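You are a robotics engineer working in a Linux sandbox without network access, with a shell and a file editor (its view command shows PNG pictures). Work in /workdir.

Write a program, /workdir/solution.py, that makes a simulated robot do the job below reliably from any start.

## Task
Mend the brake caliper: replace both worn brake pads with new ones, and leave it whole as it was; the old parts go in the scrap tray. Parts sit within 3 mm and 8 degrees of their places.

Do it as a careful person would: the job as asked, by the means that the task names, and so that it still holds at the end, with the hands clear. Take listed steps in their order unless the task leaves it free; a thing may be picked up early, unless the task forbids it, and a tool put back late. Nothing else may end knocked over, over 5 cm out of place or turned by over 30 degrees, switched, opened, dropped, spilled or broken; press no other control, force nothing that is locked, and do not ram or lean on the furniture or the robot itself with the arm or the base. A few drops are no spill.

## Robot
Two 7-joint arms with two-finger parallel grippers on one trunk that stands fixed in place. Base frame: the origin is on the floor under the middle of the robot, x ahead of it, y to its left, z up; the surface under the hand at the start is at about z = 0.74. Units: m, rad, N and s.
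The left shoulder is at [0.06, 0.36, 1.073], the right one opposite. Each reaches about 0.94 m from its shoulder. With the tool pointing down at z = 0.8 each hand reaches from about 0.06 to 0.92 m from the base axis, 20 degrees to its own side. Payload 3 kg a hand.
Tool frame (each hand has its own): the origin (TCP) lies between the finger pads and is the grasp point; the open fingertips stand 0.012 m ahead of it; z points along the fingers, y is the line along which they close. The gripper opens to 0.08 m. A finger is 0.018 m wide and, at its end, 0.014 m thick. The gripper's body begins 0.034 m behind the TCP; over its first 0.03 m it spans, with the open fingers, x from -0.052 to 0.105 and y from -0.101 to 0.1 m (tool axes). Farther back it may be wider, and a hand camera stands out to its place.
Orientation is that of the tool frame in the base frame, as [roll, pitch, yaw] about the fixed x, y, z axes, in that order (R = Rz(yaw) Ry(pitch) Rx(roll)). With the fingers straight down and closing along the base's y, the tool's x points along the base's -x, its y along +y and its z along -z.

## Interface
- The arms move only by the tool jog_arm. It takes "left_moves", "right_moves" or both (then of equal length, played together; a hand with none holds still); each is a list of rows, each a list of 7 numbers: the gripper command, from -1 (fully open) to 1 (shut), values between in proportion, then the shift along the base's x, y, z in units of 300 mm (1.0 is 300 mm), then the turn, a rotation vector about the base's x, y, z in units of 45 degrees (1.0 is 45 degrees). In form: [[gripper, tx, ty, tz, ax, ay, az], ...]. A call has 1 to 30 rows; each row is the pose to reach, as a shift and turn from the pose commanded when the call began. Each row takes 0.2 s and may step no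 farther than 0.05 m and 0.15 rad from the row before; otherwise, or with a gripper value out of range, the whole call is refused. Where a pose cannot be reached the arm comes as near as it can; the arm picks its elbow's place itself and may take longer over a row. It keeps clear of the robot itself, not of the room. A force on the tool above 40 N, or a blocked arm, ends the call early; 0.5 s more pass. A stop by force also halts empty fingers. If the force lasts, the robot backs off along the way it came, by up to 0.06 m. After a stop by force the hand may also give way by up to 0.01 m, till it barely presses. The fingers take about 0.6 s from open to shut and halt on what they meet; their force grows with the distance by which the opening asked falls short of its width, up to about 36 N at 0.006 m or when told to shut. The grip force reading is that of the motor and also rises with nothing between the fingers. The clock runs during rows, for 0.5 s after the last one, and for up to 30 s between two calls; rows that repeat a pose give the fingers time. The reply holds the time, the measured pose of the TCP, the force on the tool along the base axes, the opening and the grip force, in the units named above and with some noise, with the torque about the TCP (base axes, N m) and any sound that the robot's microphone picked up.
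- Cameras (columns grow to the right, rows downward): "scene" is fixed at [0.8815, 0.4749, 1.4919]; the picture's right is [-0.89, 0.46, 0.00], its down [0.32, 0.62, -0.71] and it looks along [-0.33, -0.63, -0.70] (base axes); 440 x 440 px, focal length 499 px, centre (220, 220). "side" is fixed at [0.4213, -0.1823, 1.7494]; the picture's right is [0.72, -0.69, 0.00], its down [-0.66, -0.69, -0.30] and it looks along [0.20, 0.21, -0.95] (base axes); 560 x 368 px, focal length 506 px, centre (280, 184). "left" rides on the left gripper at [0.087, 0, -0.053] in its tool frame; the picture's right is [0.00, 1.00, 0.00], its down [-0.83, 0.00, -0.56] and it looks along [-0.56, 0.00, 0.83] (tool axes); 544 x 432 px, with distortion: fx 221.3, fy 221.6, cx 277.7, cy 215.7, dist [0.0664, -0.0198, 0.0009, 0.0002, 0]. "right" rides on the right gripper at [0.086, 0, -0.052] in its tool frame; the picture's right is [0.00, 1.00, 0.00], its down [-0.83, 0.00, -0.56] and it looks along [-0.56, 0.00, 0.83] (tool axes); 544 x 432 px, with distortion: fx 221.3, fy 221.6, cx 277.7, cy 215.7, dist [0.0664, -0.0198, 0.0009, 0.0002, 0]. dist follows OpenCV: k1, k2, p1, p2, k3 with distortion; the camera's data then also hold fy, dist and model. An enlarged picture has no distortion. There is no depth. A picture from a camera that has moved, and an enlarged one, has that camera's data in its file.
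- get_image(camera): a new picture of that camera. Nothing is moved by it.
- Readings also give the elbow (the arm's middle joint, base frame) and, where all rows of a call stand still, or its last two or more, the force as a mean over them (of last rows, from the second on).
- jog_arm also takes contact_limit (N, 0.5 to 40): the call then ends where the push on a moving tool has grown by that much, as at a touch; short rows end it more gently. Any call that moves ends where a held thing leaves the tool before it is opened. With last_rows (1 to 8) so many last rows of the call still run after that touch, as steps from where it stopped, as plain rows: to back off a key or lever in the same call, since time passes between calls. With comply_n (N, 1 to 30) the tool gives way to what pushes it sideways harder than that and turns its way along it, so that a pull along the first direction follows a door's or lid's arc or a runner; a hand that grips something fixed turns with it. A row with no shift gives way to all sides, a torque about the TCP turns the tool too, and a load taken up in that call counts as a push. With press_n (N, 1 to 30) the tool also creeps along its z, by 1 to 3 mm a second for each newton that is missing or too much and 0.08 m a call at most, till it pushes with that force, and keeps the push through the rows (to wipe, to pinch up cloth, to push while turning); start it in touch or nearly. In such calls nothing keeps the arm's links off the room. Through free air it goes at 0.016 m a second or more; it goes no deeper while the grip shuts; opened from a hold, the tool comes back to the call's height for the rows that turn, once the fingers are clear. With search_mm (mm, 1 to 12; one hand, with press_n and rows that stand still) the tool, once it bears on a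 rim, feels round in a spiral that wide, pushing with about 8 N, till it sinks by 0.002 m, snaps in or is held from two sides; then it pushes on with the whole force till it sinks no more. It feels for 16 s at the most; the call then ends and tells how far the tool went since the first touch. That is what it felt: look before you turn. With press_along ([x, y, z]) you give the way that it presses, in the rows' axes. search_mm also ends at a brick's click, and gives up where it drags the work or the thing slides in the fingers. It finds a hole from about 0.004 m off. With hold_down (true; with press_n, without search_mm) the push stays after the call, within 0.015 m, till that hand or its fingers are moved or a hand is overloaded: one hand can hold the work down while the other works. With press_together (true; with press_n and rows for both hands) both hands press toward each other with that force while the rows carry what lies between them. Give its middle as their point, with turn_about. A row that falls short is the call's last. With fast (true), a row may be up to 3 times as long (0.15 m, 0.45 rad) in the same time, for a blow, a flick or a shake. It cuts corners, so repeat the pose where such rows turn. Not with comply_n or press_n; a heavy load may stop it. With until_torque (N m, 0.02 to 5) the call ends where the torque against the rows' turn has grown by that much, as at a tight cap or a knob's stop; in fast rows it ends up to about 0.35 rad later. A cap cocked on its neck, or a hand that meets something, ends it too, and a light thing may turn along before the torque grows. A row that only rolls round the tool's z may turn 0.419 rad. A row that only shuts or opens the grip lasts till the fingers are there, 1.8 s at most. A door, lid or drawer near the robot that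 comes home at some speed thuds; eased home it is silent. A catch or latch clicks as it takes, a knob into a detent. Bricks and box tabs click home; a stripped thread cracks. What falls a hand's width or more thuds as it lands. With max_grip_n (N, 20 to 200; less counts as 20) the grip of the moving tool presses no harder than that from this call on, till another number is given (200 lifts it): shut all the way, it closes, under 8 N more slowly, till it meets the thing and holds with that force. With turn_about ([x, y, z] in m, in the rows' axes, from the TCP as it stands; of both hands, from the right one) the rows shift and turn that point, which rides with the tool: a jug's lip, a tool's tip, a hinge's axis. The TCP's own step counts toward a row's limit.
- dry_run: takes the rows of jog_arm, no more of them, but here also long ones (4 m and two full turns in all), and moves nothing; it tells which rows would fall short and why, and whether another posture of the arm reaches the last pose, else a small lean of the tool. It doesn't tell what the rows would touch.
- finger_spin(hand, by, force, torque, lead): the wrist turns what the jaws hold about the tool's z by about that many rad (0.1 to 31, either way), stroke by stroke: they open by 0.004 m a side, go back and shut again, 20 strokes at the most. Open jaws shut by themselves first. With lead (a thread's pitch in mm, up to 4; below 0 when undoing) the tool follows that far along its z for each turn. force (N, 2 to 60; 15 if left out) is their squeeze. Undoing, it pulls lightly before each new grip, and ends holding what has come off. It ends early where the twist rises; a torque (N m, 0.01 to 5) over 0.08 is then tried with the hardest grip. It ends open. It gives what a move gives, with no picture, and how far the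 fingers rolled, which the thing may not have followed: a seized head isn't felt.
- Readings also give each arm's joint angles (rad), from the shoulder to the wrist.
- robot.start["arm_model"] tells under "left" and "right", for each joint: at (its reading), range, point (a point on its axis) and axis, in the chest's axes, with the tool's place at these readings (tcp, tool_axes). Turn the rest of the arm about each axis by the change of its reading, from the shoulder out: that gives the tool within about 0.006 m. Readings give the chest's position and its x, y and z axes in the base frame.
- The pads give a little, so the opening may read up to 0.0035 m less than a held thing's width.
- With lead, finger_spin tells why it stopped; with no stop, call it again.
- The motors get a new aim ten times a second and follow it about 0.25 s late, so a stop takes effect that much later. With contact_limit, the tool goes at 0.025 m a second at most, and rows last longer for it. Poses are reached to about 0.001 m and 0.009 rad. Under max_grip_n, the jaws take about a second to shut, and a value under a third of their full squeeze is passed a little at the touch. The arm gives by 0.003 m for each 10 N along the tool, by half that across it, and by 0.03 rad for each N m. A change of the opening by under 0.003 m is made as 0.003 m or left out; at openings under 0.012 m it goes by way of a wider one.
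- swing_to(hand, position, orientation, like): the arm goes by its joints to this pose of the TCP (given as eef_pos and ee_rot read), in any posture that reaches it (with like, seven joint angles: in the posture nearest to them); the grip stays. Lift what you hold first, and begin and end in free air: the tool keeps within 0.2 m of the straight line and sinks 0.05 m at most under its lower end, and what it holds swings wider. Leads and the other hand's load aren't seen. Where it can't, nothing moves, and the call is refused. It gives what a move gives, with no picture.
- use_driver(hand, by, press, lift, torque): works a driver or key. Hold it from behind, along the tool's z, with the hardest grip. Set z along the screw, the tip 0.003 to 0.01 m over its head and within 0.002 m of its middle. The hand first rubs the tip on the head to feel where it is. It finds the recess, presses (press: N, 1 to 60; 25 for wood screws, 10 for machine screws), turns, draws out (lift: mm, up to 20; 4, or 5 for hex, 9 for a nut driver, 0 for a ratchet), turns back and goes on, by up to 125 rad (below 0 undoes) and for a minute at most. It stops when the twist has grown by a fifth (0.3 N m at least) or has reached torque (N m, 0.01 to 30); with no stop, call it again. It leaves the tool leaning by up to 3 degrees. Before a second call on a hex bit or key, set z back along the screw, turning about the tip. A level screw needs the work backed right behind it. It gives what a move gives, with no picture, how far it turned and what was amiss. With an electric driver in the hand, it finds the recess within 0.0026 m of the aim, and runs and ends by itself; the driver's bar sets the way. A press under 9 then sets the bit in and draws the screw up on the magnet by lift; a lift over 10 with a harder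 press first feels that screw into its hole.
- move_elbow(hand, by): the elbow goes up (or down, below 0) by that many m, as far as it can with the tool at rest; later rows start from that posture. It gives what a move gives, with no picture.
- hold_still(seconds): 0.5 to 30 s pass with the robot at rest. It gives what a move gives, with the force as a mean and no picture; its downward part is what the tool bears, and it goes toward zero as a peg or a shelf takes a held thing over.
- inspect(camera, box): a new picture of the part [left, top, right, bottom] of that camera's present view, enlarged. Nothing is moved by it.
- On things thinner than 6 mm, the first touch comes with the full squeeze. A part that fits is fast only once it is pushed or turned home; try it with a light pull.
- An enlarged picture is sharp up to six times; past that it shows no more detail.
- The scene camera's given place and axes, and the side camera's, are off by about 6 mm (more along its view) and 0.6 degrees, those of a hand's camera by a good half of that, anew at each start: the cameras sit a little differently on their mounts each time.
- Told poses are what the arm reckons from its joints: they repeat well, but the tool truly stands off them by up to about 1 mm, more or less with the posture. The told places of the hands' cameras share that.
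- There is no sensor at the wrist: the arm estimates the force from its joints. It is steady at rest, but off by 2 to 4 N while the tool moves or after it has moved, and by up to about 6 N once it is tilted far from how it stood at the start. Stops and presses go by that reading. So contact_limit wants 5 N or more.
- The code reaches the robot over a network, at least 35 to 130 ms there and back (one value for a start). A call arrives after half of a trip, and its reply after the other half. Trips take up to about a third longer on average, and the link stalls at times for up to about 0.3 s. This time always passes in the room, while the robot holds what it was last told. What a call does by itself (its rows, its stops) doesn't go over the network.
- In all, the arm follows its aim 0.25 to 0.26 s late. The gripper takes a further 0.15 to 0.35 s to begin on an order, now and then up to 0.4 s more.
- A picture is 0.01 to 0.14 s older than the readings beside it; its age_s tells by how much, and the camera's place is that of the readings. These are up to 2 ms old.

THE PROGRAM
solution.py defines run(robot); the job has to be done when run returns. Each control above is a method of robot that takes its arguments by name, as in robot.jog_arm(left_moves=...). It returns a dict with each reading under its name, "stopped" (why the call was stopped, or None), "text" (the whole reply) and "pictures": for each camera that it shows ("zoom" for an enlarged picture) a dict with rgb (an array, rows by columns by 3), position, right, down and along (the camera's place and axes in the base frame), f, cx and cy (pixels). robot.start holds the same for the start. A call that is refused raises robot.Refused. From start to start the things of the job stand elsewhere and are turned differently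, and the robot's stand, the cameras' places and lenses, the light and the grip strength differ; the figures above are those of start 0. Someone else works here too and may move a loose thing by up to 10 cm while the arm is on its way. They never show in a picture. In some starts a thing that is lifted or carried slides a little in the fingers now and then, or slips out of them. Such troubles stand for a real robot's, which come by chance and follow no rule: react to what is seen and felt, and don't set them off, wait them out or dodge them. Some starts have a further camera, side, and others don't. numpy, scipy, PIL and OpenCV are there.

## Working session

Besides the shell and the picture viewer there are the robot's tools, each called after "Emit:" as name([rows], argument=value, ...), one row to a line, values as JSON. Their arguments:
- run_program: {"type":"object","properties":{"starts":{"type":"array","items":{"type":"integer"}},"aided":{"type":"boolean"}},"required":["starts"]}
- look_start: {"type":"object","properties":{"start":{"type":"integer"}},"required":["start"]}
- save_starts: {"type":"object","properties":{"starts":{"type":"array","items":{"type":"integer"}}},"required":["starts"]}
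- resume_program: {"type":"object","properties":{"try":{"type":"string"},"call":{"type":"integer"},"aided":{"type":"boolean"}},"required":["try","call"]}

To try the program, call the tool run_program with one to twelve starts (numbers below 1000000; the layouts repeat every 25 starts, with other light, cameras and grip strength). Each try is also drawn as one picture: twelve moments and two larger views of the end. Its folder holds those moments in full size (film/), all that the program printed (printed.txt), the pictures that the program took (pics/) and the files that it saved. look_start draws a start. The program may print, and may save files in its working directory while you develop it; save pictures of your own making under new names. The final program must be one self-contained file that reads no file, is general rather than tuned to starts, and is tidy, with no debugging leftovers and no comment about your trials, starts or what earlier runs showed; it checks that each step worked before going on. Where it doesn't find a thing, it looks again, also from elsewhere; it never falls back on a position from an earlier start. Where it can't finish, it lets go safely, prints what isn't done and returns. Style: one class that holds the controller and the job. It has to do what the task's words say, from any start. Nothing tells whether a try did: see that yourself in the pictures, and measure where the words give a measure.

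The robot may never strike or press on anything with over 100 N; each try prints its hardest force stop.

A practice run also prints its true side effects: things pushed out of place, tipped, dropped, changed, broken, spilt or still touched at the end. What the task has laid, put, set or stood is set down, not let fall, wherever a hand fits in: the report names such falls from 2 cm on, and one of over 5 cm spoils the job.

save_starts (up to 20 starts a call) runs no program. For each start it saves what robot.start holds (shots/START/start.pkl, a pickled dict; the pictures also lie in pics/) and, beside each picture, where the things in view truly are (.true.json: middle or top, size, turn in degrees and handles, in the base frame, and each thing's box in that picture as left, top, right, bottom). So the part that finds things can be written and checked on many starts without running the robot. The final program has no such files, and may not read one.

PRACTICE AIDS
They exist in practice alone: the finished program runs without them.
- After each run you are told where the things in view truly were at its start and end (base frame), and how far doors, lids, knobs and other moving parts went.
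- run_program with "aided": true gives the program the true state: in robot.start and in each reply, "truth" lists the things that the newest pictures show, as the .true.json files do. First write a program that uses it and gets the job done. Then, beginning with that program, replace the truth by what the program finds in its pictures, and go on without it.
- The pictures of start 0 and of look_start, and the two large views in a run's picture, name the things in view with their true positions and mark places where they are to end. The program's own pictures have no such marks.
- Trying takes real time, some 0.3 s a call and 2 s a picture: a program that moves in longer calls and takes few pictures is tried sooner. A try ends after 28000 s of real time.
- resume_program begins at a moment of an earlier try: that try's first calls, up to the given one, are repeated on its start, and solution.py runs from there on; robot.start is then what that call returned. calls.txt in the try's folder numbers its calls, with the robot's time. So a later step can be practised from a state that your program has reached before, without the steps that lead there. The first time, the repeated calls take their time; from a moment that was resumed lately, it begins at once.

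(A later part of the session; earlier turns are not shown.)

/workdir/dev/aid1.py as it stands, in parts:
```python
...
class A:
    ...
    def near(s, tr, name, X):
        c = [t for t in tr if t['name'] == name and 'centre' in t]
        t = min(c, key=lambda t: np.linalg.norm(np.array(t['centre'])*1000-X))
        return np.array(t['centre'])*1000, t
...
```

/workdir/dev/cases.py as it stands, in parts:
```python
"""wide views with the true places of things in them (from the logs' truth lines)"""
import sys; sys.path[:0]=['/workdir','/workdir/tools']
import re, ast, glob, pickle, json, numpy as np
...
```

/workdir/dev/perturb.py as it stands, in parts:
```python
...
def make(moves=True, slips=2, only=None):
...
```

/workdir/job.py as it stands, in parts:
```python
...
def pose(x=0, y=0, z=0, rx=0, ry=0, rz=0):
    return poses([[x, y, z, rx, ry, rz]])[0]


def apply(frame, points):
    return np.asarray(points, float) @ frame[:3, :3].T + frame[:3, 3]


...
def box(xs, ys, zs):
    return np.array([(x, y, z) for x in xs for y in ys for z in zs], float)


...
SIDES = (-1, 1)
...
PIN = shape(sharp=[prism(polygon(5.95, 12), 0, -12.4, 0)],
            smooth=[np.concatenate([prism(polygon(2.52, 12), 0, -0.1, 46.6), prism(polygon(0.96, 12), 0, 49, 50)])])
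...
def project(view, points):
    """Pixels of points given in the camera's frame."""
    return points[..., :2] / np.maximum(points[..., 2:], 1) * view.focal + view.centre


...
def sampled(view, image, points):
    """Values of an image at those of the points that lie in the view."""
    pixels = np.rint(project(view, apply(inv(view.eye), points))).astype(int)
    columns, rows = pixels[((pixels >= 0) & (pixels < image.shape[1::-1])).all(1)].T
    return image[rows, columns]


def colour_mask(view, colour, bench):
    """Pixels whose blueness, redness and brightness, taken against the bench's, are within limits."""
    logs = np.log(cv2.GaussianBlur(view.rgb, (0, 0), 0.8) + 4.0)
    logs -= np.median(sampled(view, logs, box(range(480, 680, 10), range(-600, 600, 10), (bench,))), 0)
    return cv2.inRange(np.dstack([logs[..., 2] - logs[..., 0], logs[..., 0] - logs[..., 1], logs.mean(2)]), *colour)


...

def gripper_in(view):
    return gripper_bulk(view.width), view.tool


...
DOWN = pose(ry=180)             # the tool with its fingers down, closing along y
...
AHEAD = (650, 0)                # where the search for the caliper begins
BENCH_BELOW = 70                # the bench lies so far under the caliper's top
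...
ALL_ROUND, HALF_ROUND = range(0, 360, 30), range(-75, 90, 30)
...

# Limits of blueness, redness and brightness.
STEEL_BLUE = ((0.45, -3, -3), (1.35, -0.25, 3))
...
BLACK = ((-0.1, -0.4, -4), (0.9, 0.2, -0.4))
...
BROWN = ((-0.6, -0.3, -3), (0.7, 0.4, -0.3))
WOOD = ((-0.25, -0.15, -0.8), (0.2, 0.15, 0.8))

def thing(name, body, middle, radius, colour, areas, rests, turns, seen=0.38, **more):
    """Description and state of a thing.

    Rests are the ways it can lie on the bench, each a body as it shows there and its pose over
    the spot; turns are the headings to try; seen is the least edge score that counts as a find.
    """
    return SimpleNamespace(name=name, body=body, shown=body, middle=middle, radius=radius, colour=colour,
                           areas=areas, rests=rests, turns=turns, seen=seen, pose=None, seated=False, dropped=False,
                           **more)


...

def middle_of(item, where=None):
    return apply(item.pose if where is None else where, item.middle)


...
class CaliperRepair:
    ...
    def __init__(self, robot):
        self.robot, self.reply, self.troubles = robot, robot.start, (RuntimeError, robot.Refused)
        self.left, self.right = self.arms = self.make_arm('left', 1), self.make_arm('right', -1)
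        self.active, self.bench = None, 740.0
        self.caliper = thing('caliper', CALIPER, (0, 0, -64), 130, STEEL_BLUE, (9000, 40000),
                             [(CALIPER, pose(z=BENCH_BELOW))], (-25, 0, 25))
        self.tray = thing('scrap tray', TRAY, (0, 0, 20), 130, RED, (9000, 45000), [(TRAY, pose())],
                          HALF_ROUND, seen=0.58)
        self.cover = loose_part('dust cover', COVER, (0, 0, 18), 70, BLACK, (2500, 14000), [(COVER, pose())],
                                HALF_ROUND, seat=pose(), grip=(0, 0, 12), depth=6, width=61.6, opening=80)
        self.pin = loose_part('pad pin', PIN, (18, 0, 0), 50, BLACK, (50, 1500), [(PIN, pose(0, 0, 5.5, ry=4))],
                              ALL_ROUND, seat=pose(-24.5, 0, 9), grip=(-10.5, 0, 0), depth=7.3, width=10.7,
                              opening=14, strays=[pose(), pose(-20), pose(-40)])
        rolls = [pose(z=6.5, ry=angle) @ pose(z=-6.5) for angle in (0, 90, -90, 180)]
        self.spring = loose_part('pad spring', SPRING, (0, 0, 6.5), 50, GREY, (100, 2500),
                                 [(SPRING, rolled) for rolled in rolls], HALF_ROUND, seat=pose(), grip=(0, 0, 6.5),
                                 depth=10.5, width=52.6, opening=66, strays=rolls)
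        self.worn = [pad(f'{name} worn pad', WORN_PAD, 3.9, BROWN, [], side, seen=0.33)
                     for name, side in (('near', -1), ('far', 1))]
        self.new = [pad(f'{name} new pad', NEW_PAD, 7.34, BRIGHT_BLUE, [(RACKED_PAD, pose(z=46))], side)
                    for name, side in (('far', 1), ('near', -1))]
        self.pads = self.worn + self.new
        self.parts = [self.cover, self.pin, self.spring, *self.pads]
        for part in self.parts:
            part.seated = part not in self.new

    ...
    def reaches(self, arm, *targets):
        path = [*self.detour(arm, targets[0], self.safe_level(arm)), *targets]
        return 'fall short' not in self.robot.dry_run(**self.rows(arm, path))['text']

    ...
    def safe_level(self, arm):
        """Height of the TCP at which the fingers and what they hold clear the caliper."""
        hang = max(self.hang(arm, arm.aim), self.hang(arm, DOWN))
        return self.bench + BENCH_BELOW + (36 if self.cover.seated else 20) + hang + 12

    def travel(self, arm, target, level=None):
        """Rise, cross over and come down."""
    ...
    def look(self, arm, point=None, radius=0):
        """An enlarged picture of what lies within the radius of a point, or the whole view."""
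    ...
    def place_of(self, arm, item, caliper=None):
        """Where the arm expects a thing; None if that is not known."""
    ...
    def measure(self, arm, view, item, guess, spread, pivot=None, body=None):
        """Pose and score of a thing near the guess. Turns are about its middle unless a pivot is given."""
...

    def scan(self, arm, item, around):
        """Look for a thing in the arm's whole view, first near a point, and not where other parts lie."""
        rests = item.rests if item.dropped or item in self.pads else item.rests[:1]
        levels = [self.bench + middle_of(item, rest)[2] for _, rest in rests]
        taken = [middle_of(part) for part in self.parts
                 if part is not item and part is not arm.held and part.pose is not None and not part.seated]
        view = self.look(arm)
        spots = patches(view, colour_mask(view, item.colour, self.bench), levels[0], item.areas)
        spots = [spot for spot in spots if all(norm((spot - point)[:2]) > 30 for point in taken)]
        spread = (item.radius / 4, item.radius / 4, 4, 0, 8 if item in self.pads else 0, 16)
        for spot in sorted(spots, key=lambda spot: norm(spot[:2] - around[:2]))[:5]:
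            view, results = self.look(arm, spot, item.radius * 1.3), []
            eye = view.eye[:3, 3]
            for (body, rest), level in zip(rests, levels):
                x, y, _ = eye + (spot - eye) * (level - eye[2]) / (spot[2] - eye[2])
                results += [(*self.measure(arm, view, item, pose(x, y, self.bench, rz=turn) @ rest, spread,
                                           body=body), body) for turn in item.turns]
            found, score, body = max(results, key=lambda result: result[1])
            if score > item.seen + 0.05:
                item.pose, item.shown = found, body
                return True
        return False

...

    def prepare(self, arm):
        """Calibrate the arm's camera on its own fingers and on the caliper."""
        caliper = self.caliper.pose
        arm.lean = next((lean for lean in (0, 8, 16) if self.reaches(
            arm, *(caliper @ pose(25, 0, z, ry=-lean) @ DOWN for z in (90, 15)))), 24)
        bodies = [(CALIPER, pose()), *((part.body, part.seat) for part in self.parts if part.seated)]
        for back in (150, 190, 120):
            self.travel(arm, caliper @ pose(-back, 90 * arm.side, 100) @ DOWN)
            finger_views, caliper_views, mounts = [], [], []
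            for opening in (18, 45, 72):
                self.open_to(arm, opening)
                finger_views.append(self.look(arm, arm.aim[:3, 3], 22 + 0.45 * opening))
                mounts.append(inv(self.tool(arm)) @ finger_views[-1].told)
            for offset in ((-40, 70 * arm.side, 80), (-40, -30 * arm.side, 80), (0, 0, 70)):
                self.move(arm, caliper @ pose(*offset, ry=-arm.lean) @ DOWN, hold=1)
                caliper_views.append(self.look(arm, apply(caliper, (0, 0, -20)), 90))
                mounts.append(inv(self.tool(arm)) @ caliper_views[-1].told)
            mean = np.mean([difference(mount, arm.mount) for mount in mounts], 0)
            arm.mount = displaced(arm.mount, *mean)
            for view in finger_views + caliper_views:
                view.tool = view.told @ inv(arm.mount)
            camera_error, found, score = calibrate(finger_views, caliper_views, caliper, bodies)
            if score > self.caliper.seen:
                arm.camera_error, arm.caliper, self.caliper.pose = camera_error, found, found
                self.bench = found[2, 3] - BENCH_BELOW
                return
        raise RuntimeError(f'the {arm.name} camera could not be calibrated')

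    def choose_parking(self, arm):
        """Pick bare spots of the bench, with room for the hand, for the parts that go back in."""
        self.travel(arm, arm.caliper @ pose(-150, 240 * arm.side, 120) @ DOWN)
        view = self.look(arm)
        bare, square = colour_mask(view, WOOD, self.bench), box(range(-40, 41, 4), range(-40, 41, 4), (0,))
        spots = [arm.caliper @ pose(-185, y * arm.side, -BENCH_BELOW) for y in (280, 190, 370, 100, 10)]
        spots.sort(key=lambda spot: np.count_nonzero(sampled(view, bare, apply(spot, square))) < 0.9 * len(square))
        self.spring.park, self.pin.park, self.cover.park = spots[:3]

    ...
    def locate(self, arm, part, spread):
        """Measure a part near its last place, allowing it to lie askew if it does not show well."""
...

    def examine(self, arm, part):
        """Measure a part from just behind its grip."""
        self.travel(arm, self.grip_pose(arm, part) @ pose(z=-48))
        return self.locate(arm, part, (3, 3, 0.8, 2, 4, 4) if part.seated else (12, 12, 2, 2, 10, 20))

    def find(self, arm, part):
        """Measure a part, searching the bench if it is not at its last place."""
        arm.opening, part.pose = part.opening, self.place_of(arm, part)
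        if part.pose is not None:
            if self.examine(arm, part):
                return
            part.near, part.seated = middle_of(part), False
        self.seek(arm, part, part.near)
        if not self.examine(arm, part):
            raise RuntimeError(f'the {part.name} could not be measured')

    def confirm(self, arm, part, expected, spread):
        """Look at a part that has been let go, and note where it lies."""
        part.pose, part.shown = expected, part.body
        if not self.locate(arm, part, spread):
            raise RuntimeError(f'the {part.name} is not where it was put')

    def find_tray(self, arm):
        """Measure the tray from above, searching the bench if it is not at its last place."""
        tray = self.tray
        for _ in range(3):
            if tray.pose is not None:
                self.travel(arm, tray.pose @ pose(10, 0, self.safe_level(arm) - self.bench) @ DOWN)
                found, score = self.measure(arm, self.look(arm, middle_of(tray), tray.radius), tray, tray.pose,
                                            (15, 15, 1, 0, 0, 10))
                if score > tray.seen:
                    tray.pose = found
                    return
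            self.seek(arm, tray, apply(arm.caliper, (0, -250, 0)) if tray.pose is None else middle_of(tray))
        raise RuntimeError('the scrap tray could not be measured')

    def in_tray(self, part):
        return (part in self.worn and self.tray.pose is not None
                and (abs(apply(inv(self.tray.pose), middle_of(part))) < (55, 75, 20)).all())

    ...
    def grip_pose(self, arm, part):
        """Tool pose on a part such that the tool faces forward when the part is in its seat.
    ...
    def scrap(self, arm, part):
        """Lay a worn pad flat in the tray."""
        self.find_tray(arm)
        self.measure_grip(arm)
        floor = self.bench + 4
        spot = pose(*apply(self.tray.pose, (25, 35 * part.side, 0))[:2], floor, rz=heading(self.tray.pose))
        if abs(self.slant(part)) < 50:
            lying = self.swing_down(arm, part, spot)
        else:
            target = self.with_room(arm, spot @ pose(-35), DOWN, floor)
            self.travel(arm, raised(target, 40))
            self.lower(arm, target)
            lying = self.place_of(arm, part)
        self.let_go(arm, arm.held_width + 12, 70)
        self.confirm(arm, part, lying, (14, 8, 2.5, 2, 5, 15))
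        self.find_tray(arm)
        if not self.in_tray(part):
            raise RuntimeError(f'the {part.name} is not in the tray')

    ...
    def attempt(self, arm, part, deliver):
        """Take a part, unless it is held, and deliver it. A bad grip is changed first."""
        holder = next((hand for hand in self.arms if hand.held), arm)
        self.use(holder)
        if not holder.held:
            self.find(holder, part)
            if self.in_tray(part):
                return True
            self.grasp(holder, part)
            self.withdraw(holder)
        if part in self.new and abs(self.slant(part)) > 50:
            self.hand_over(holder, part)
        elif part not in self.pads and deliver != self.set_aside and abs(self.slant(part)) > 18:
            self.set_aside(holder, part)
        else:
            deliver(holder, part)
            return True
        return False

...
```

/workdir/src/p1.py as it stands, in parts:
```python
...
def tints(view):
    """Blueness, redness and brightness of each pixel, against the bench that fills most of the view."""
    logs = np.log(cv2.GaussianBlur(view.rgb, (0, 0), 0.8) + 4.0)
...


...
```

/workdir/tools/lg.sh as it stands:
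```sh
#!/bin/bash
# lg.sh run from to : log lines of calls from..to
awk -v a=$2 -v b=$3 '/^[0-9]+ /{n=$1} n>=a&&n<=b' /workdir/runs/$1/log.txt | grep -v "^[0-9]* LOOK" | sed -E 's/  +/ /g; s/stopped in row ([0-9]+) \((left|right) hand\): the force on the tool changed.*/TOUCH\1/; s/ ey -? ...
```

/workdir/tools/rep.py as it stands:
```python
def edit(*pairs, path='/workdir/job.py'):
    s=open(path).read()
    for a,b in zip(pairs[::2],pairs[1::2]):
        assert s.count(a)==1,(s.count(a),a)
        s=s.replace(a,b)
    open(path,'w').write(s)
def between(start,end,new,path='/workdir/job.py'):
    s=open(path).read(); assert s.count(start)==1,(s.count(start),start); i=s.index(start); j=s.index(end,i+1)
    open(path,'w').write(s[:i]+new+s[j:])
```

View /tmp/a.png

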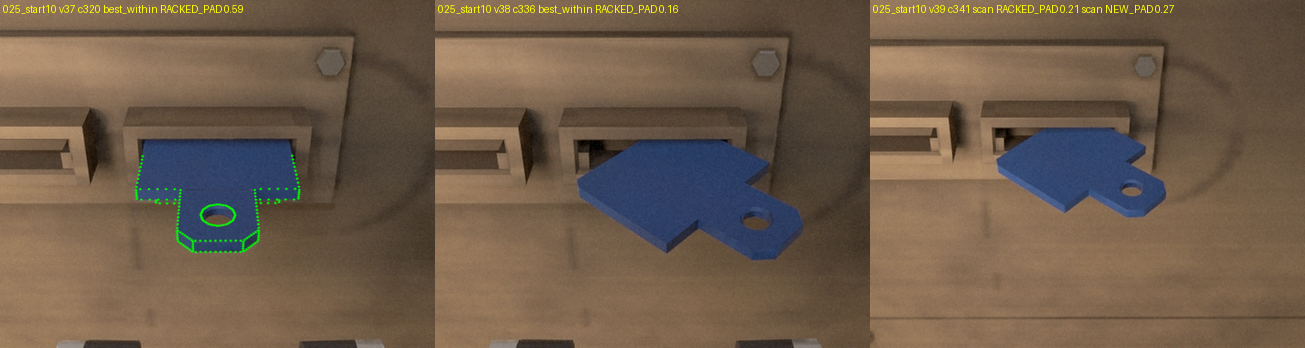

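```bash
cd /workdir && cat > /tmp/e.py <<'E'
import sys; sys.path[:0]=['/workdir/tools']
from rep import *
between("def colour_mask(view","def gripper_in(view):",'''def tints(view, bench):
    """Blueness and redness of each pixel, taken against those of the bench in front of the robot."""
    logs = np.log(cv2.GaussianBlur(view.rgb, (0, 0), 0.8) + 4.0)
    logs -= np.median(sampled(view, logs, box(range(480, 680, 10), range(-600, 600, 10), (bench,))), 0)
    return np.dstack([logs[..., 2] - logs[..., 0], logs[..., 0] - logs[..., 1]])


def patches(view, tint, colours, grid, areas):
    """Middles of the patches of these colours on a level grid of 1 mm, if their area is within limits."""
    likeness = np.max([np.exp(-(norm(tint - hue, axis=2) / (0.12 + 0.2 * norm(hue))) ** 2) for hue in colours], 0)
    pixels = project(view, apply(inv(view.eye), grid)).astype(np.float32)
    plan, found = cv2.blur(cv2.remap(likeness, pixels, None, cv2.INTER_LINEAR), (3, 3)), []
    for least in (0.55, 0.25):
        for outline in cv2.findContours(np.uint8(plan > least), cv2.RETR_EXTERNAL, cv2.CHAIN_APPROX_SIMPLE)[0]:
            (column, row), sides, _ = cv2.minAreaRect(outline)
            spot = grid[0, 0] + (column, row, 0)
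            if areas[0] < np.prod(sides) < areas[1] and all(norm(spot - other) > 8 for other in found):
                found.append(spot)
    return found


''')
between("# Limits of blueness","def thing(",'''# Blueness and redness against the bench.
STEEL_BLUE, BRIGHT_BLUE, RED, GREY, RUST = (0.93, -0.47), (1.35, -0.55), (-0.55, 0.62), (0.38, -0.15), (-0.2, 0.15)


''')
between("def thing(","def middle_of(",'''def thing(name, body, middle, radius, colours, areas, rests, turns, seen=0.38, **more):
    """Description and state of a thing.

    Rests are the ways it can lie on the bench, each a body as it shows there and its pose over
    the spot; turns are the headings to try; seen is the least edge score that counts as a find.
    """
    return SimpleNamespace(name=name, body=body, shown=body, middle=middle, radius=radius, colours=colours,
                           areas=areas, rests=rests, turns=turns, seen=seen, pose=None, near=AHEAD, seated=False,
                           dropped=False, **more)


def loose_part(*description, seat, grip, depth, width, opening, lift=35, strays=(np.eye(4),), **more):
    """A thing that has a seat on the caliper.

    It is taken with the TCP `depth` above its grip point, where it is `width` wide, and comes
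    free after its lift. Strays are the ways it may have turned or shifted when it was dropped.
    """
    return thing(*description, seat=seat, grip=grip, depth=depth, width=width, opening=opening, lift=lift,
                 strays=strays, in_hand=None, park=None, **more)


def pad(name, body, lining, colours, rests, side, **more):
    flat = [(body, pose(-12, 0, 1.77, ry=-90)), (body, pose(12, 0, lining, ry=90))]
    tipped = [pose(0, -12 * way, -6, rx=42 * way) @ pose(z=12) for way in SIDES]
    return loose_part(name, body, (0, 0, -12), 50, colours, (200, 5000), rests + flat, ALL_ROUND, side=side,
                      seat=pose(9.75 * side, rz=90 + 90 * side), grip=(0, 0, 15.5), depth=0, width=19.5,
                      opening=30, lift=60, strays=[pose(), *tipped], **more)


''')
edit("130, STEEL_BLUE,","130, [STEEL_BLUE],","130, RED,","130, [RED],","70, BLACK,","70, [GREY],",
"50, BLACK, (50, 1500), [(PIN, pose(0, 0, 5.5, ry=4))],\n                              ALL_ROUND, seat","50, [GREY], (150, 1500), [(PIN, pose(-18, 0, 5.5, ry=4))],\n                              ALL_ROUND, seat",
"50, GREY, (100, 2500)","50, [GREY], (250, 2500)","3.9, BROWN,","3.9, [GREY, RUST],","7.34, BRIGHT_BLUE,","7.34, [BRIGHT_BLUE],",
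"self.active, self.bench = None, 740.0","self.active, self.bench, self.work_area = None, 740.0, ((400, 950), (-480, 480))",
)
between("    def scan(self","    def prepare(self",'''    def scan(self, arm, item):
        """Look for a thing in the arm's whole view, first near its last place, and not where others lie."""
        rests = item.rests if item.dropped or item in self.pads else item.rests[:1]
        levels = [self.bench + middle_of(item, rest)[2] for _, rest in rests]
        grid = np.stack(np.meshgrid(*(np.arange(*limits) for limits in self.work_area), levels[0]), -1)[:, :, 0]
        view = self.look(arm)
        spots = patches(view, tints(view, self.bench), item.colours, grid, item.areas)
        for part in self.parts:
            if part is not item and part is not arm.held and part.pose is not None:
                place = project(view, apply(inv(view.eye), middle_of(part)))
                spots = [spot for spot in spots if norm(project(view, apply(inv(view.eye), spot)) - place) > 25]
        spread = (item.radius / 4, item.radius / 4, 4, 0, 8 if item in self.pads else 0, 16)
        for spot in sorted(spots, key=lambda spot: norm(spot[:2] - item.near[:2]))[:5]:
            view, results = self.look(arm, spot, item.radius * 1.3), []
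            eye = view.eye[:3, 3]
            for (body, rest), level in zip(rests, levels):
                x, y, _ = eye + (spot - eye) * (level - eye[2]) / (spot[2] - eye[2])
                results += [(*self.measure(arm, view, item, pose(x, y, self.bench, rz=turn) @ rest, spread,
                                           body=body), body) for turn in item.turns]
            found, score, body = max(results, key=lambda result: result[1])
            if score > item.seen + 0.05:
                item.pose, item.shown = found, body
                return True
        return False

    def find(self, arm, item, examine):
        """Examine a thing at its last place; if it is not there, look for it from several sides."""
        item.pose = self.place_of(arm, item)
        if item.pose is not None:
            if examine(arm, item):
                return
            item.near, item.seated = middle_of(item), False
        for dx, dy in ((-40, 0), (-110, 90), (-110, -90), (-170, 0), (0, 60), (0, -60)):
            eyrie = pose(max(item.near[0] + dx, 420), item.near[1] + dy, self.bench + 190) @ DOWN
            if self.reaches(arm, eyrie):
                self.travel(arm, eyrie)
                if self.scan(arm, item) and examine(arm, item):
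                    return
        item.pose = None
        raise RuntimeError(f'the {item.name} is nowhere to be seen')

    def survey(self):
        """Find the caliper, moving the hands only if it does not show from where they are."""
        if not any(self.scan(arm, self.caliper) for arm in self.arms):
            self.travel(self.left, pose(450, 380, self.bench + 310) @ DOWN)
            self.find(self.right, self.caliper, self.scan)
        x, y, top = self.caliper.pose[:3, 3]
        self.bench, self.work_area = top - BENCH_BELOW, ((x - 262, x + 100), (y - 480, y + 480))
        self.tray.near = (x, y - 250)
        for part in self.parts:
            part.pose, part.near = self.place_of(self.left, part), (x, y + 230)

''')
edit('''        bare, square = colour_mask(view, WOOD, self.bench), box(range(-40, 41, 4), range(-40, 41, 4), (0,))
''','''        bare, square = norm(tints(view, self.bench), axis=2) < 0.3, box(range(-40, 41, 4), range(-40, 41, 4), (0,))
''',"np.count_nonzero(sampled(view, bare, apply(spot, square))) < 0.9","sampled(view, bare, apply(spot, square)).sum() < 0.9")
between('''    def examine(self''','''    def confirm(self''','''    def examine(self, arm, part):
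        """Measure a part from just behind its grip."""
        arm.opening = part.opening
        self.travel(arm, self.grip_pose(arm, part) @ pose(z=-48))
        return self.locate(arm, part, (3, 3, 0.8, 2, 4, 4) if part.seated else (12, 12, 2, 2, 10, 20))

    def examine_tray(self, arm, tray):
        self.travel(arm, tray.pose @ pose(10, 0, self.safe_level(arm) - self.bench) @ DOWN)
        view = self.look(arm, middle_of(tray), tray.radius)
        found, score = self.measure(arm, view, tray, tray.pose, (15, 15, 1, 0, 0, 10))
        if score > tray.seen:
            tray.pose = found
        return score > tray.seen

''')
between("    def find_tray(self","    def in_tray(","")
s=open('/workdir/job.py').read()
s=s.replace("self.find_tray(arm)","self.find(arm, self.tray, self.examine_tray)").replace("self.find(holder, part)","self.find(holder, part, self.examine)")
open('/workdir/job.py','w').write(s)
E
python /tmp/e.py && python -c "import job" && awk 'length>120{print FILENAME": "FNR}' job.py; cat > solution.py <<'E'
import sys; sys.path[:0]=['/workdir/dev']
import importlib, wrap, perturb; importlib.reload(wrap); importlib.reload(perturb)
def run(robot): wrap.run(robot, perturb.make(True, 0, only=[2,5,6,7,8]))
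E
```

```text
(no output)
```

Emit:
run_program(starts=[3,8,10,29,30,31], aided=true)

```text
start 3: the program ran to its end; ended at 559 s after 456 calls; force stops 0; side effects: none; picture: runs/026_start3/film.png
truly, at the start (base frame, m): new brake pad middle [0.579, 0.209, 0.776], turned -90.0 degrees; new brake pad middle [0.579, 0.141, 0.776], turned -90.0 degrees; dust cover middle [0.605, -0.06, 0.828], turned -90.0 degrees; scrap tray top [0.595, -0.325, 0.744], turned -90.0 degrees; scrap tray middle [0.595, -0.325, 0.754], turned -90.0 degrees; leaflet middle [0.909, -0.002, 0.873], turned -92.0 degrees
truly, at the end (base frame, m): new brake pad middle [0.599, -0.06, 0.8], turned -90.0 degrees; new brake pad middle [0.612, -0.059, 0.8], turned 90.0 degrees; dust cover middle [0.605, -0.06, 0.828], turned -90.0 degrees; worn brake pad middle [0.589, -0.359, 0.746], turned -90.0 degrees; worn brake pad middle [0.588, -0.29, 0.746], turned 90.0 degrees; scrap tray top [0.595, -0.325, 0.744], turned -90.0 degrees; scrap tray middle [0.595, -0.325, 0.754], turned -90.0 degrees; black plug middle [0.477, -0.635, 0.746], turned -180.0 degrees; blue plug middle [0.409, -0.65, 0.746], turned -180.0 degrees; yellow plug middle [0.547, -0.645, 0.746], turned -180.0 degrees
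SLIP pad spring 2 18
[83] pad spring: left the tool (emulated)
SLIP far new pad 5 19
[234] far new pad: left the tool (emulated)
SLIP near new pad 6 25
[284] near new pad: left the tool (emulated)
SLIP pad spring 7 31
[337] pad spring: left the tool (emulated)
SLIP pad pin 8 24
[393] pad pin: left the tool (emulated)

start 8: the program ran to its end; ended at 495 s after 409 calls; force stops 0; side effects: none; picture: runs/026_start8/film.png
truly, at the start (base frame, m): new brake pad middle [0.729, 0.309, 0.776], turned -90.0 degrees; new brake pad middle [0.729, 0.241, 0.776], turned -90.0 degrees; dust cover middle [0.755, 0.04, 0.828], turned -90.0 degrees; scrap tray top [0.745, -0.225, 0.744], turned -90.0 degrees; scrap tray middle [0.745, -0.225, 0.754], turned -90.0 degrees
truly, at the end (base frame, m): new brake pad middle [0.762, 0.04, 0.8], turned 90.0 degrees; new brake pad middle [0.765, 0.205, 0.75], turned -5.0 degrees; pad spring middle [0.606, 0.275, 0.746], turned -56.0 degrees; pad pin middle [0.561, 0.162, 0.745], turned -86.0 degrees; dust cover middle [0.591, 0.469, 0.758], turned -115.0 degrees; worn brake pad middle [0.74, -0.26, 0.746], turned -90.0 degrees; worn brake pad middle [0.739, -0.189, 0.746], turned 90.0 degrees; scrap tray top [0.745, -0.225, 0.744], turned -90.0 degrees; blue plug middle [0.559, -0.55, 0.746], turned -180.0 degrees; black plug middle [0.627, -0.535, 0.746], turned -180.0 degrees; scrap tray middle [0.745, -0.225, 0.754], turned -90.0 degrees; yellow plug middle [0.697, -0.545, 0.746], turned -180.0 degrees
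[35] dust cover: stopped in row 12 (left hand): the held thing left the tool; the commanded pose is now the measure
SLIP pad spring 2 18
[105] pad spring: left the tool (emulated)
SLIP far new pad 5 19
[260] far new pad: left the tool (emulated)
[276] far new pad: stopped in row 11 (left hand): the held thing left the tool; the commanded pose is now the measur
[329] near new pad: the fingers met something above the near new pad
[340] near new pad: the fingers met something above the near new pad
[351] near new pad: the fingers met something above the near new pad
[362] near new pad: the fingers met something above the near new pad
[373] near new pad: the fingers met something above the near new pad
[384] near new pad: the fingers met something above the near new pad
[394] near new pad: the hand falls short of its aim
[402] near new pad: the hand falls short of its aim
[402] Stopped: gave up on the near new pad. Not done: fit the near new pad, refit the pad spring, refit the pad pin, refit the dust cover

start 10: the program ran to its end; ended at 297 s after 248 calls; force stops 0; side effects: none; picture: runs/026_start10/film.png
truly, at the start (base frame, m): new brake pad middle [0.579, 0.309, 0.776], turned -90.0 degrees; new brake pad middle [0.579, 0.241, 0.776], turned -90.0 degrees; dust cover middle [0.605, 0.04, 0.828], turned -90.0 degrees; scrap tray top [0.595, -0.225, 0.744], turned -90.0 degrees; scrap tray middle [0.595, -0.225, 0.754], turned -90.0 degrees; leaflet middle [0.839, -0.014, 0.873], turned -95.0 degrees
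truly, at the end (base frame, m): new brake pad middle [0.579, 0.309, 0.776], turned -90.0 degrees; new brake pad middle [0.58, 0.251, 0.779], turned -77.0 degrees; pad spring middle [0.482, 0.295, 0.746], turned -56.0 degrees; pad pin middle [0.394, 0.16, 0.745], turned -58.0 degrees; dust cover middle [0.448, 0.478, 0.758], turned -121.0 degrees; worn brake pad middle [0.588, -0.259, 0.746], turned -90.0 degrees; worn brake pad middle [0.587, -0.19, 0.746], turned 90.0 degrees; scrap tray top [0.595, -0.225, 0.744], turned -90.0 degrees; scrap tray middle [0.595, -0.225, 0.754], turned -90.0 degrees; black plug middle [0.477, -0.535, 0.746], turned -180.0 degrees; blue plug middle [0.409, -0.55, 0.746], turned -180.0 degrees; yellow plug middle [0.547, -0.545, 0.746], turned -180.0 degrees
SLIP pad spring 2 19
[82] pad spring: left the tool (emulated)
SLIP far new pad 5 25
[224] far new pad: left the tool (emulated)
[229] far new pad: there is no room for the hand
[231] far new pad: there is no room for the hand
[233] far new pad: there is no room for the hand
[235] far new pad: there is no room for the hand
[237] far new pad: there is no room for the hand
[239] far new pad: there is no room for the hand
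[241] far new pad: there is no room for the hand
[241] Stopped: gave up on the far new pad. Not done: fit the far new pad, fit the near new pad, refit the pad spring, refit the pad pin, refit the dust cover

start 29: the program ran to its end; ended at 538 s after 464 calls; force stops 0; side effects: none; picture: runs/026_start29/film.png
truly, at the start (base frame, m): new brake pad middle [0.579, 0.209, 0.776], turned -90.0 degrees; new brake pad middle [0.579, 0.141, 0.776], turned -90.0 degrees; dust cover middle [0.605, -0.06, 0.828], turned -90.0 degrees; scrap tray top [0.595, -0.325, 0.744], turned -90.0 degrees; scrap tray middle [0.595, -0.325, 0.754], turned -90.0 degrees; leaflet middle [0.833, 0.021, 0.873], turned -86.0 degrees
truly, at the end (base frame, m): new brake pad middle [0.599, -0.06, 0.8], turned -90.0 degrees; new brake pad middle [0.612, -0.06, 0.8], turned 90.0 degrees; dust cover middle [0.605, -0.06, 0.828], turned -90.0 degrees; worn brake pad middle [0.588, -0.361, 0.746], turned -90.0 degrees; worn brake pad middle [0.587, -0.29, 0.746], turned 90.0 degrees; scrap tray top [0.595, -0.325, 0.744], turned -90.0 degrees; scrap tray middle [0.595, -0.325, 0.754], turned -90.0 degrees; black plug middle [0.477, -0.635, 0.746], turned -180.0 degrees; blue plug middle [0.409, -0.65, 0.746], turned -180.0 degrees; yellow plug middle [0.547, -0.645, 0.746], turned -180.0 degrees
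SLIP pad spring 2 26
[82] pad spring: left the tool (emulated)
SLIP far new pad 5 21
[233] far new pad: left the tool (emulated)
SLIP near new pad 6 18
[283] near new pad: left the tool (emulated)
SLIP pad spring 7 28
[336] pad spring: left the tool (emulated)
SLIP pad pin 8 25
[392] pad pin: left the tool (emulated)

start 30: the program ran to its end; ended at 440 s after 365 calls; force stops 1, the hardest at 43 N; side effects: none; picture: runs/026_start30/film.png
truly, at the start (base frame, m): new brake pad middle [0.679, 0.259, 0.776], turned -90.0 degrees; new brake pad middle [0.679, 0.191, 0.776], turned -90.0 degrees; dust cover middle [0.705, -0.01, 0.828], turned -90.0 degrees; scrap tray top [0.695, -0.275, 0.744], turned -90.0 degrees; scrap tray middle [0.695, -0.275, 0.754], turned -90.0 degrees
truly, at the end (base frame, m): new brake pad middle [0.698, -0.01, 0.8], turned -90.0 degrees; new brake pad middle [0.554, 0.083, 0.744], turned 90.0 degrees; pad spring middle [0.503, -0.206, 0.746], turned -109.0 degrees; pad pin middle [0.552, -0.141, 0.745], turned -118.0 degrees; dust cover middle [0.534, -0.298, 0.758], turned -58.0 degrees; worn brake pad middle [0.688, -0.311, 0.746], turned -89.0 degrees; worn brake pad middle [0.689, -0.24, 0.746], turned 90.0 degrees; scrap tray top [0.695, -0.275, 0.744], turned -90.0 degrees; blue plug middle [0.509, -0.6, 0.746], turned -180.0 degrees; black plug middle [0.577, -0.585, 0.746], turned -180.0 degrees; scrap tray middle [0.695, -0.275, 0.754], turned -90.0 degrees; yellow plug middle [0.647, -0.595, 0.746], turned -180.0 degrees
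SLIP pad spring 2 27
[82] pad spring: left the tool (emulated)
SLIP far new pad 5 27
[235] far new pad: left the tool (emulated)
SLIP near new pad 6 20
[285] near new pad: left the tool (emulated)
[313] near new pad: the near new pad is not seated
[330] near new pad: the hand falls short of its aim
[334] near new pad: the hand falls short of its aim
[340] near new pad: the hand falls short of its aim
[345] near new pad: the hand falls short of its aim
[350] near new pad: stopped in row 1 (left hand): the force on the tool passed its limit at 43 N (the readings are f
[354] near new pad: the hand falls short of its aim
[354] Stopped: gave up on the near new pad. Not done: fit the near new pad, refit the pad spring, refit the pad pin, refit the dust cover

start 31: the program ran to its end; ended at 573 s after 447 calls; force stops 0; side effects: none; picture: runs/026_start31/film.png
truly, at the start (base frame, m): new brake pad middle [0.579, 0.259, 0.776], turned -90.0 degrees; new brake pad middle [0.579, 0.191, 0.776], turned -90.0 degrees; dust cover middle [0.605, -0.01, 0.828], turned -90.0 degrees; scrap tray top [0.595, -0.275, 0.744], turned -90.0 degrees; scrap tray middle [0.595, -0.275, 0.754], turned -90.0 degrees; leaflet middle [0.841, -0.075, 0.873], turned -84.0 degrees
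truly, at the end (base frame, m): new brake pad middle [0.598, -0.01, 0.8], turned -90.0 degrees; new brake pad middle [0.611, -0.01, 0.8], turned 90.0 degrees; dust cover middle [0.605, -0.01, 0.828], turned -90.0 degrees; worn brake pad middle [0.589, -0.311, 0.746], turned -90.0 degrees; worn brake pad middle [0.588, -0.24, 0.746], turned 90.0 degrees; scrap tray top [0.595, -0.275, 0.744], turned -90.0 degrees; scrap tray middle [0.595, -0.275, 0.754], turned -90.0 degrees; black plug middle [0.477, -0.585, 0.746], turned -180.0 degrees; blue plug middle [0.409, -0.6, 0.746], turned -180.0 degrees; yellow plug middle [0.547, -0.595, 0.746], turned -180.0 degrees
SLIP pad spring 2 31
[82] pad spring: left the tool (emulated)
SLIP far new pad 5 24
[223] far new pad: left the tool (emulated)
SLIP near new pad 6 23
[273] near new pad: left the tool (emulated)
SLIP pad spring 7 30
[326] pad spring: left the tool (emulated)
SLIP pad pin 8 22
[382] pad pin: left the tool (emulated)
```

```bash
cd /workdir && tools/lg.sh 026_start8 32 44 130 | grep -v approach; echo; tools/lg.sh 026_start8 273 290 130 | grep -v approach; echo; tools/lg.sh 026_start8 312 330 130
```

```text
32 attempt/grasp l t 33.6 [756. 39.9 828. 0.1 0.2 0. ] F [ 0.9 2. -0.6] w 61.6 g 42 
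33 attempt/withdraw/shift l t 35.1 [755.6 39.2 859.5 0.2 0.2 0. ] F [-0.3 1.3 -1.9] w 61.6 g 42 heard: pop
35 attempt/set_aside/travel l t 38.4 [594.8 463.2 859.7 0.3 0. -25.1] F [ 0.6 0.5 -1.6] w 0.0 g 32 stopped in row 12 (left hand): 
PRINT dust cover: stopped in row 12 (left hand): the held thing left the tool; the commanded pose is now the measured one
36 recover/let_go/open_to l t 40.6 [594.8 463.4 859.6 0.3 0. -25.1] F [ 0.7 0.6 -1.6] w 79.9 g 0 
37 recover/let_go l t 41.7 [594.6 463.3 890.2 0.3 0. -25.1] F [ 0.1 0.3 -1.8] w 79.9 g 0 
39 attempt/find/travel/shift l t 42.9 [594.4 463. 929.3 0.3 0. -25.1] F [ 0.1 1.3 -1.9] w 79.9 g 0 
40 attempt/find/travel l t 44.3 [554.3 462.5 929.6 0.2 -0.1 0.1] F [ 1.2 1.4 -2. ] w 79.9 g 0 
 T dust cover (0.613, 0.398, 0.758) -112.0 0
 fit v4 scan COVER 0.70 [613.3 398.4 740.3 0. -0. -21.8] d [ 1.3 -1.1 0.6 0. -0. -6.8]
44 attempt/find/examine/travel l t 48.8 [613.6 398.3 854.9 0.1 0.1 -21.7] F [0.3 1.1 0. ] w 79.9 g 0 

273 attempt/grasp l t 301.4 [728.8 242.1 801.4 0.2 -6.3 180. ] F [-1.7 -0.7 0.7] w 19.4 g 41 
274 attempt/withdraw/shift l t 303.7 [735.4 242.6 861.4 0.2 -6.3 180. ] F [-0.4 -0.3 -2. ] w 19.4 g 42 
275 attempt/fit_pad/slide_in/line_up/travel/shift l t 304.9 [735.2 242. 894.9 0.2 -6.3 180. ] F [-1. 0.7 -2. ] w 19.4 g 42 
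276 attempt/fit_pad/slide_in/line_up/travel l t 307.3 [ 746.9 163.7 895.2 -1. -1.2 -110. ] F [-0.6 0.4 -0.4] w 0.0 g 33 heard: thu
PRINT far new pad: stopped in row 11 (left hand): the held thing left the tool; the commanded pose is now the measured one
277 recover/let_go/open_to l t 309.1 [ 747.3 163.4 895. -1. -1.2 -110.1] F [-0.2 -0.1 -0.1] w 30.0 g 0 
278 recover/let_go l t 310.0 [ 747.6 164.2 925.3 -1. -1.2 -110. ] F [ 1.4 0.7 -0.8] w 30.0 g 0 
280 attempt/find/travel/shift l t 310.8 [ 747.4 163.8 929.8 -1. -1.2 -110. ] F [-0.4 1.1 -1.3] w 30.0 g 0 
281 attempt/find/travel l t 314.4 [705.9 163.7 930.3 -0.1 -0.3 0.2] F [-0.2 -0.2 0. ] w 30.0 g 0 
 T new brake pad (0.765, 0.205, 0.75) -5.0 90
 fit v33 scan NEW_PAD 0.38 [768.9 215.7 747.5 0. 89.4 78.8] d [ -1.6 1.6 0.1 0. -0.6 -11.2]
 fit v35 scan RACKED_PAD 0.52 [727.7 309.2 785.8 0. 2.6 0.2] d [-1.8 -3.2 -0.1 0. 2.6 0.2]
 fit v35 scan RACKED_PAD 0.38 [ 727.8 309.2 785.7 -0. -2.5 -179.8] d [ 1.7 3.1 -0.2 -0. -2.5 0.2]
287 attempt/find/examine/travel l t 354.9 [718.4 236.2 854. -0. 0.2 -89.8] F [-0.4 0.9 -1.6] w 30.0 g 0 
288 attempt/find/examine/travel l t 357.9 [ 730.2 308.8 853.4 -0.1 -2.4 -179.9] F [-0.1 0. -0.2] w 30.0 g 0 
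289 attempt/find/examine/travel l t 358.6 [ 730.6 309.3 849.5 -0.1 -2.4 -179.6] F [ 0. 0.8 -0.6] w 30.0 g 0 
 fit v36 best_within RACKED_PAD 0.68 [726.2 309.6 785.8 0.1 2.7 0. ] d [-1.5 0.5 -0.1 0.1 0.1 -0.2]
 fit v36 best_within RACKED_PAD 0.09 [730.1 319.4 788.5 -42.5 9.5 -11.2] d [ -0.7 -9.4 -0.1 -0.2 7. -11.4]
 fit v36 best_within RACKED_PAD 0.10 [731. 300.2 788.6 42.4 7.7 9.2] d [ 0.7 10.8 -0. 0.2 5.2 9. ]

312 attempt/fit_pad/leave_seated/let_go/open_to l t 388.9 [765.5 40. 825.5 -0.4 0.7 -0.3] F [-1. 1.4 1.1] w 29.7 g 0 
313 attempt/fit_pad/leave_seated/let_go l t 390.2 [766.7 40.5 870.6 -0.4 0.7 -0.3] F [ 0.2 -0.5 -0.2] w 29.7 g 0 
 T new brake pad (0.762, 0.04, 0.8) 90.0 1
 fit v38 best_within NEW_PAD 0.66 [764.6 39.4 811.3 0.1 1.2 179.6] d [ 0.1 0.6 1.6 0.1 1.2 -0.4]
 fit v38 best_within NEW_PAD 0.10 [ 764.9 17.8 815.3 -42.4 -0.6 -178.1] d [ 0.4 2.1 2.7 -0.4 -0.6 1.9]
 fit v38 best_within NEW_PAD 0.06 [765. 60.8 813.1 42. 0.2 178.7] d [ 0. -0.8 0.5 0. 0.2 -1.3]
316 attempt/find/travel/shift l t 392.3 [766.7 40.6 930.1 -0.4 0.7 -0.3] F [-0.9 0.4 -1.4] w 29.7 g 0 
317 attempt/find/travel l t 394.0 [713.5 270.4 929.9 -0.3 0. -0.4] F [-0.7 -0.2 1.1] w 29.7 g 0 
 fit v39 scan NEW_PAD 0.36 [ 773.9 212.3 739. -180. -82.2 72.9] d [-0.1 -0.5 -1.1 -0. -7.8 12.9]
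 fit v39 scan NEW_PAD 0.43 [770.9 213.8 746.8 180. 86.3 -91.1] d [-0.5 -3.3 0.3 0. 3.7 -1.1]
321 attempt/find/examine/travel l t 411.9 [771.5 215.2 854. 0.3 27.6 89.1] F [0.5 1. 1.6] w 29.7 g 0 
322 attempt/find/examine/travel l t 413.1 [771.5 214.5 797.8 0.2 27.6 88.8] F [ 0.4 -0.4 2.3] w 29.7 g 0 
 fit v40 best_within NEW_PAD 0.59 [766.1 215.2 749.5 0.7 85.6 84.1] d [ 1.4 6. 1. 0.1 -8.2 -5.4]
325 attempt/grasp/travel l t 415.0 [765.8 212.3 789.9 0.2 27.6 83.6] F [-0.3 0.7 0.8] w 57.5 g 0 
326 attempt/grasp/approach l t 415.8 [765.8 205. 778.1 0.1 27.6 83.6] F [0.6 0. 1.5] w 57.5 g 0 
327 attempt/grasp/approach l t 416.5 [764.7 204.6 774.3 0.2 27.6 83.6] F [1.3 0.3 1.6] w 57.5 g 0 
328 attempt/grasp/approach l t 417.3 [764.7 202.1 770. 0.2 27.6 83.6] F [0. 0. 0.3] w 57.5 g 0 
329 attempt/grasp l t 418.8 [763.9 197.8 763.3 -0.2 27.3 83.4] F [-0.1 0.3 2.1] w 57.5 g 1 TOUCH5
PRINT near new pad: the fingers met something above the near new pad
330 recover/let_go/open_to l t 420.1 [764.1 198.1 763.3 -0.2 27.3 83.4] F [0.2 0.4 1.5] w 57.5 g 0 
```

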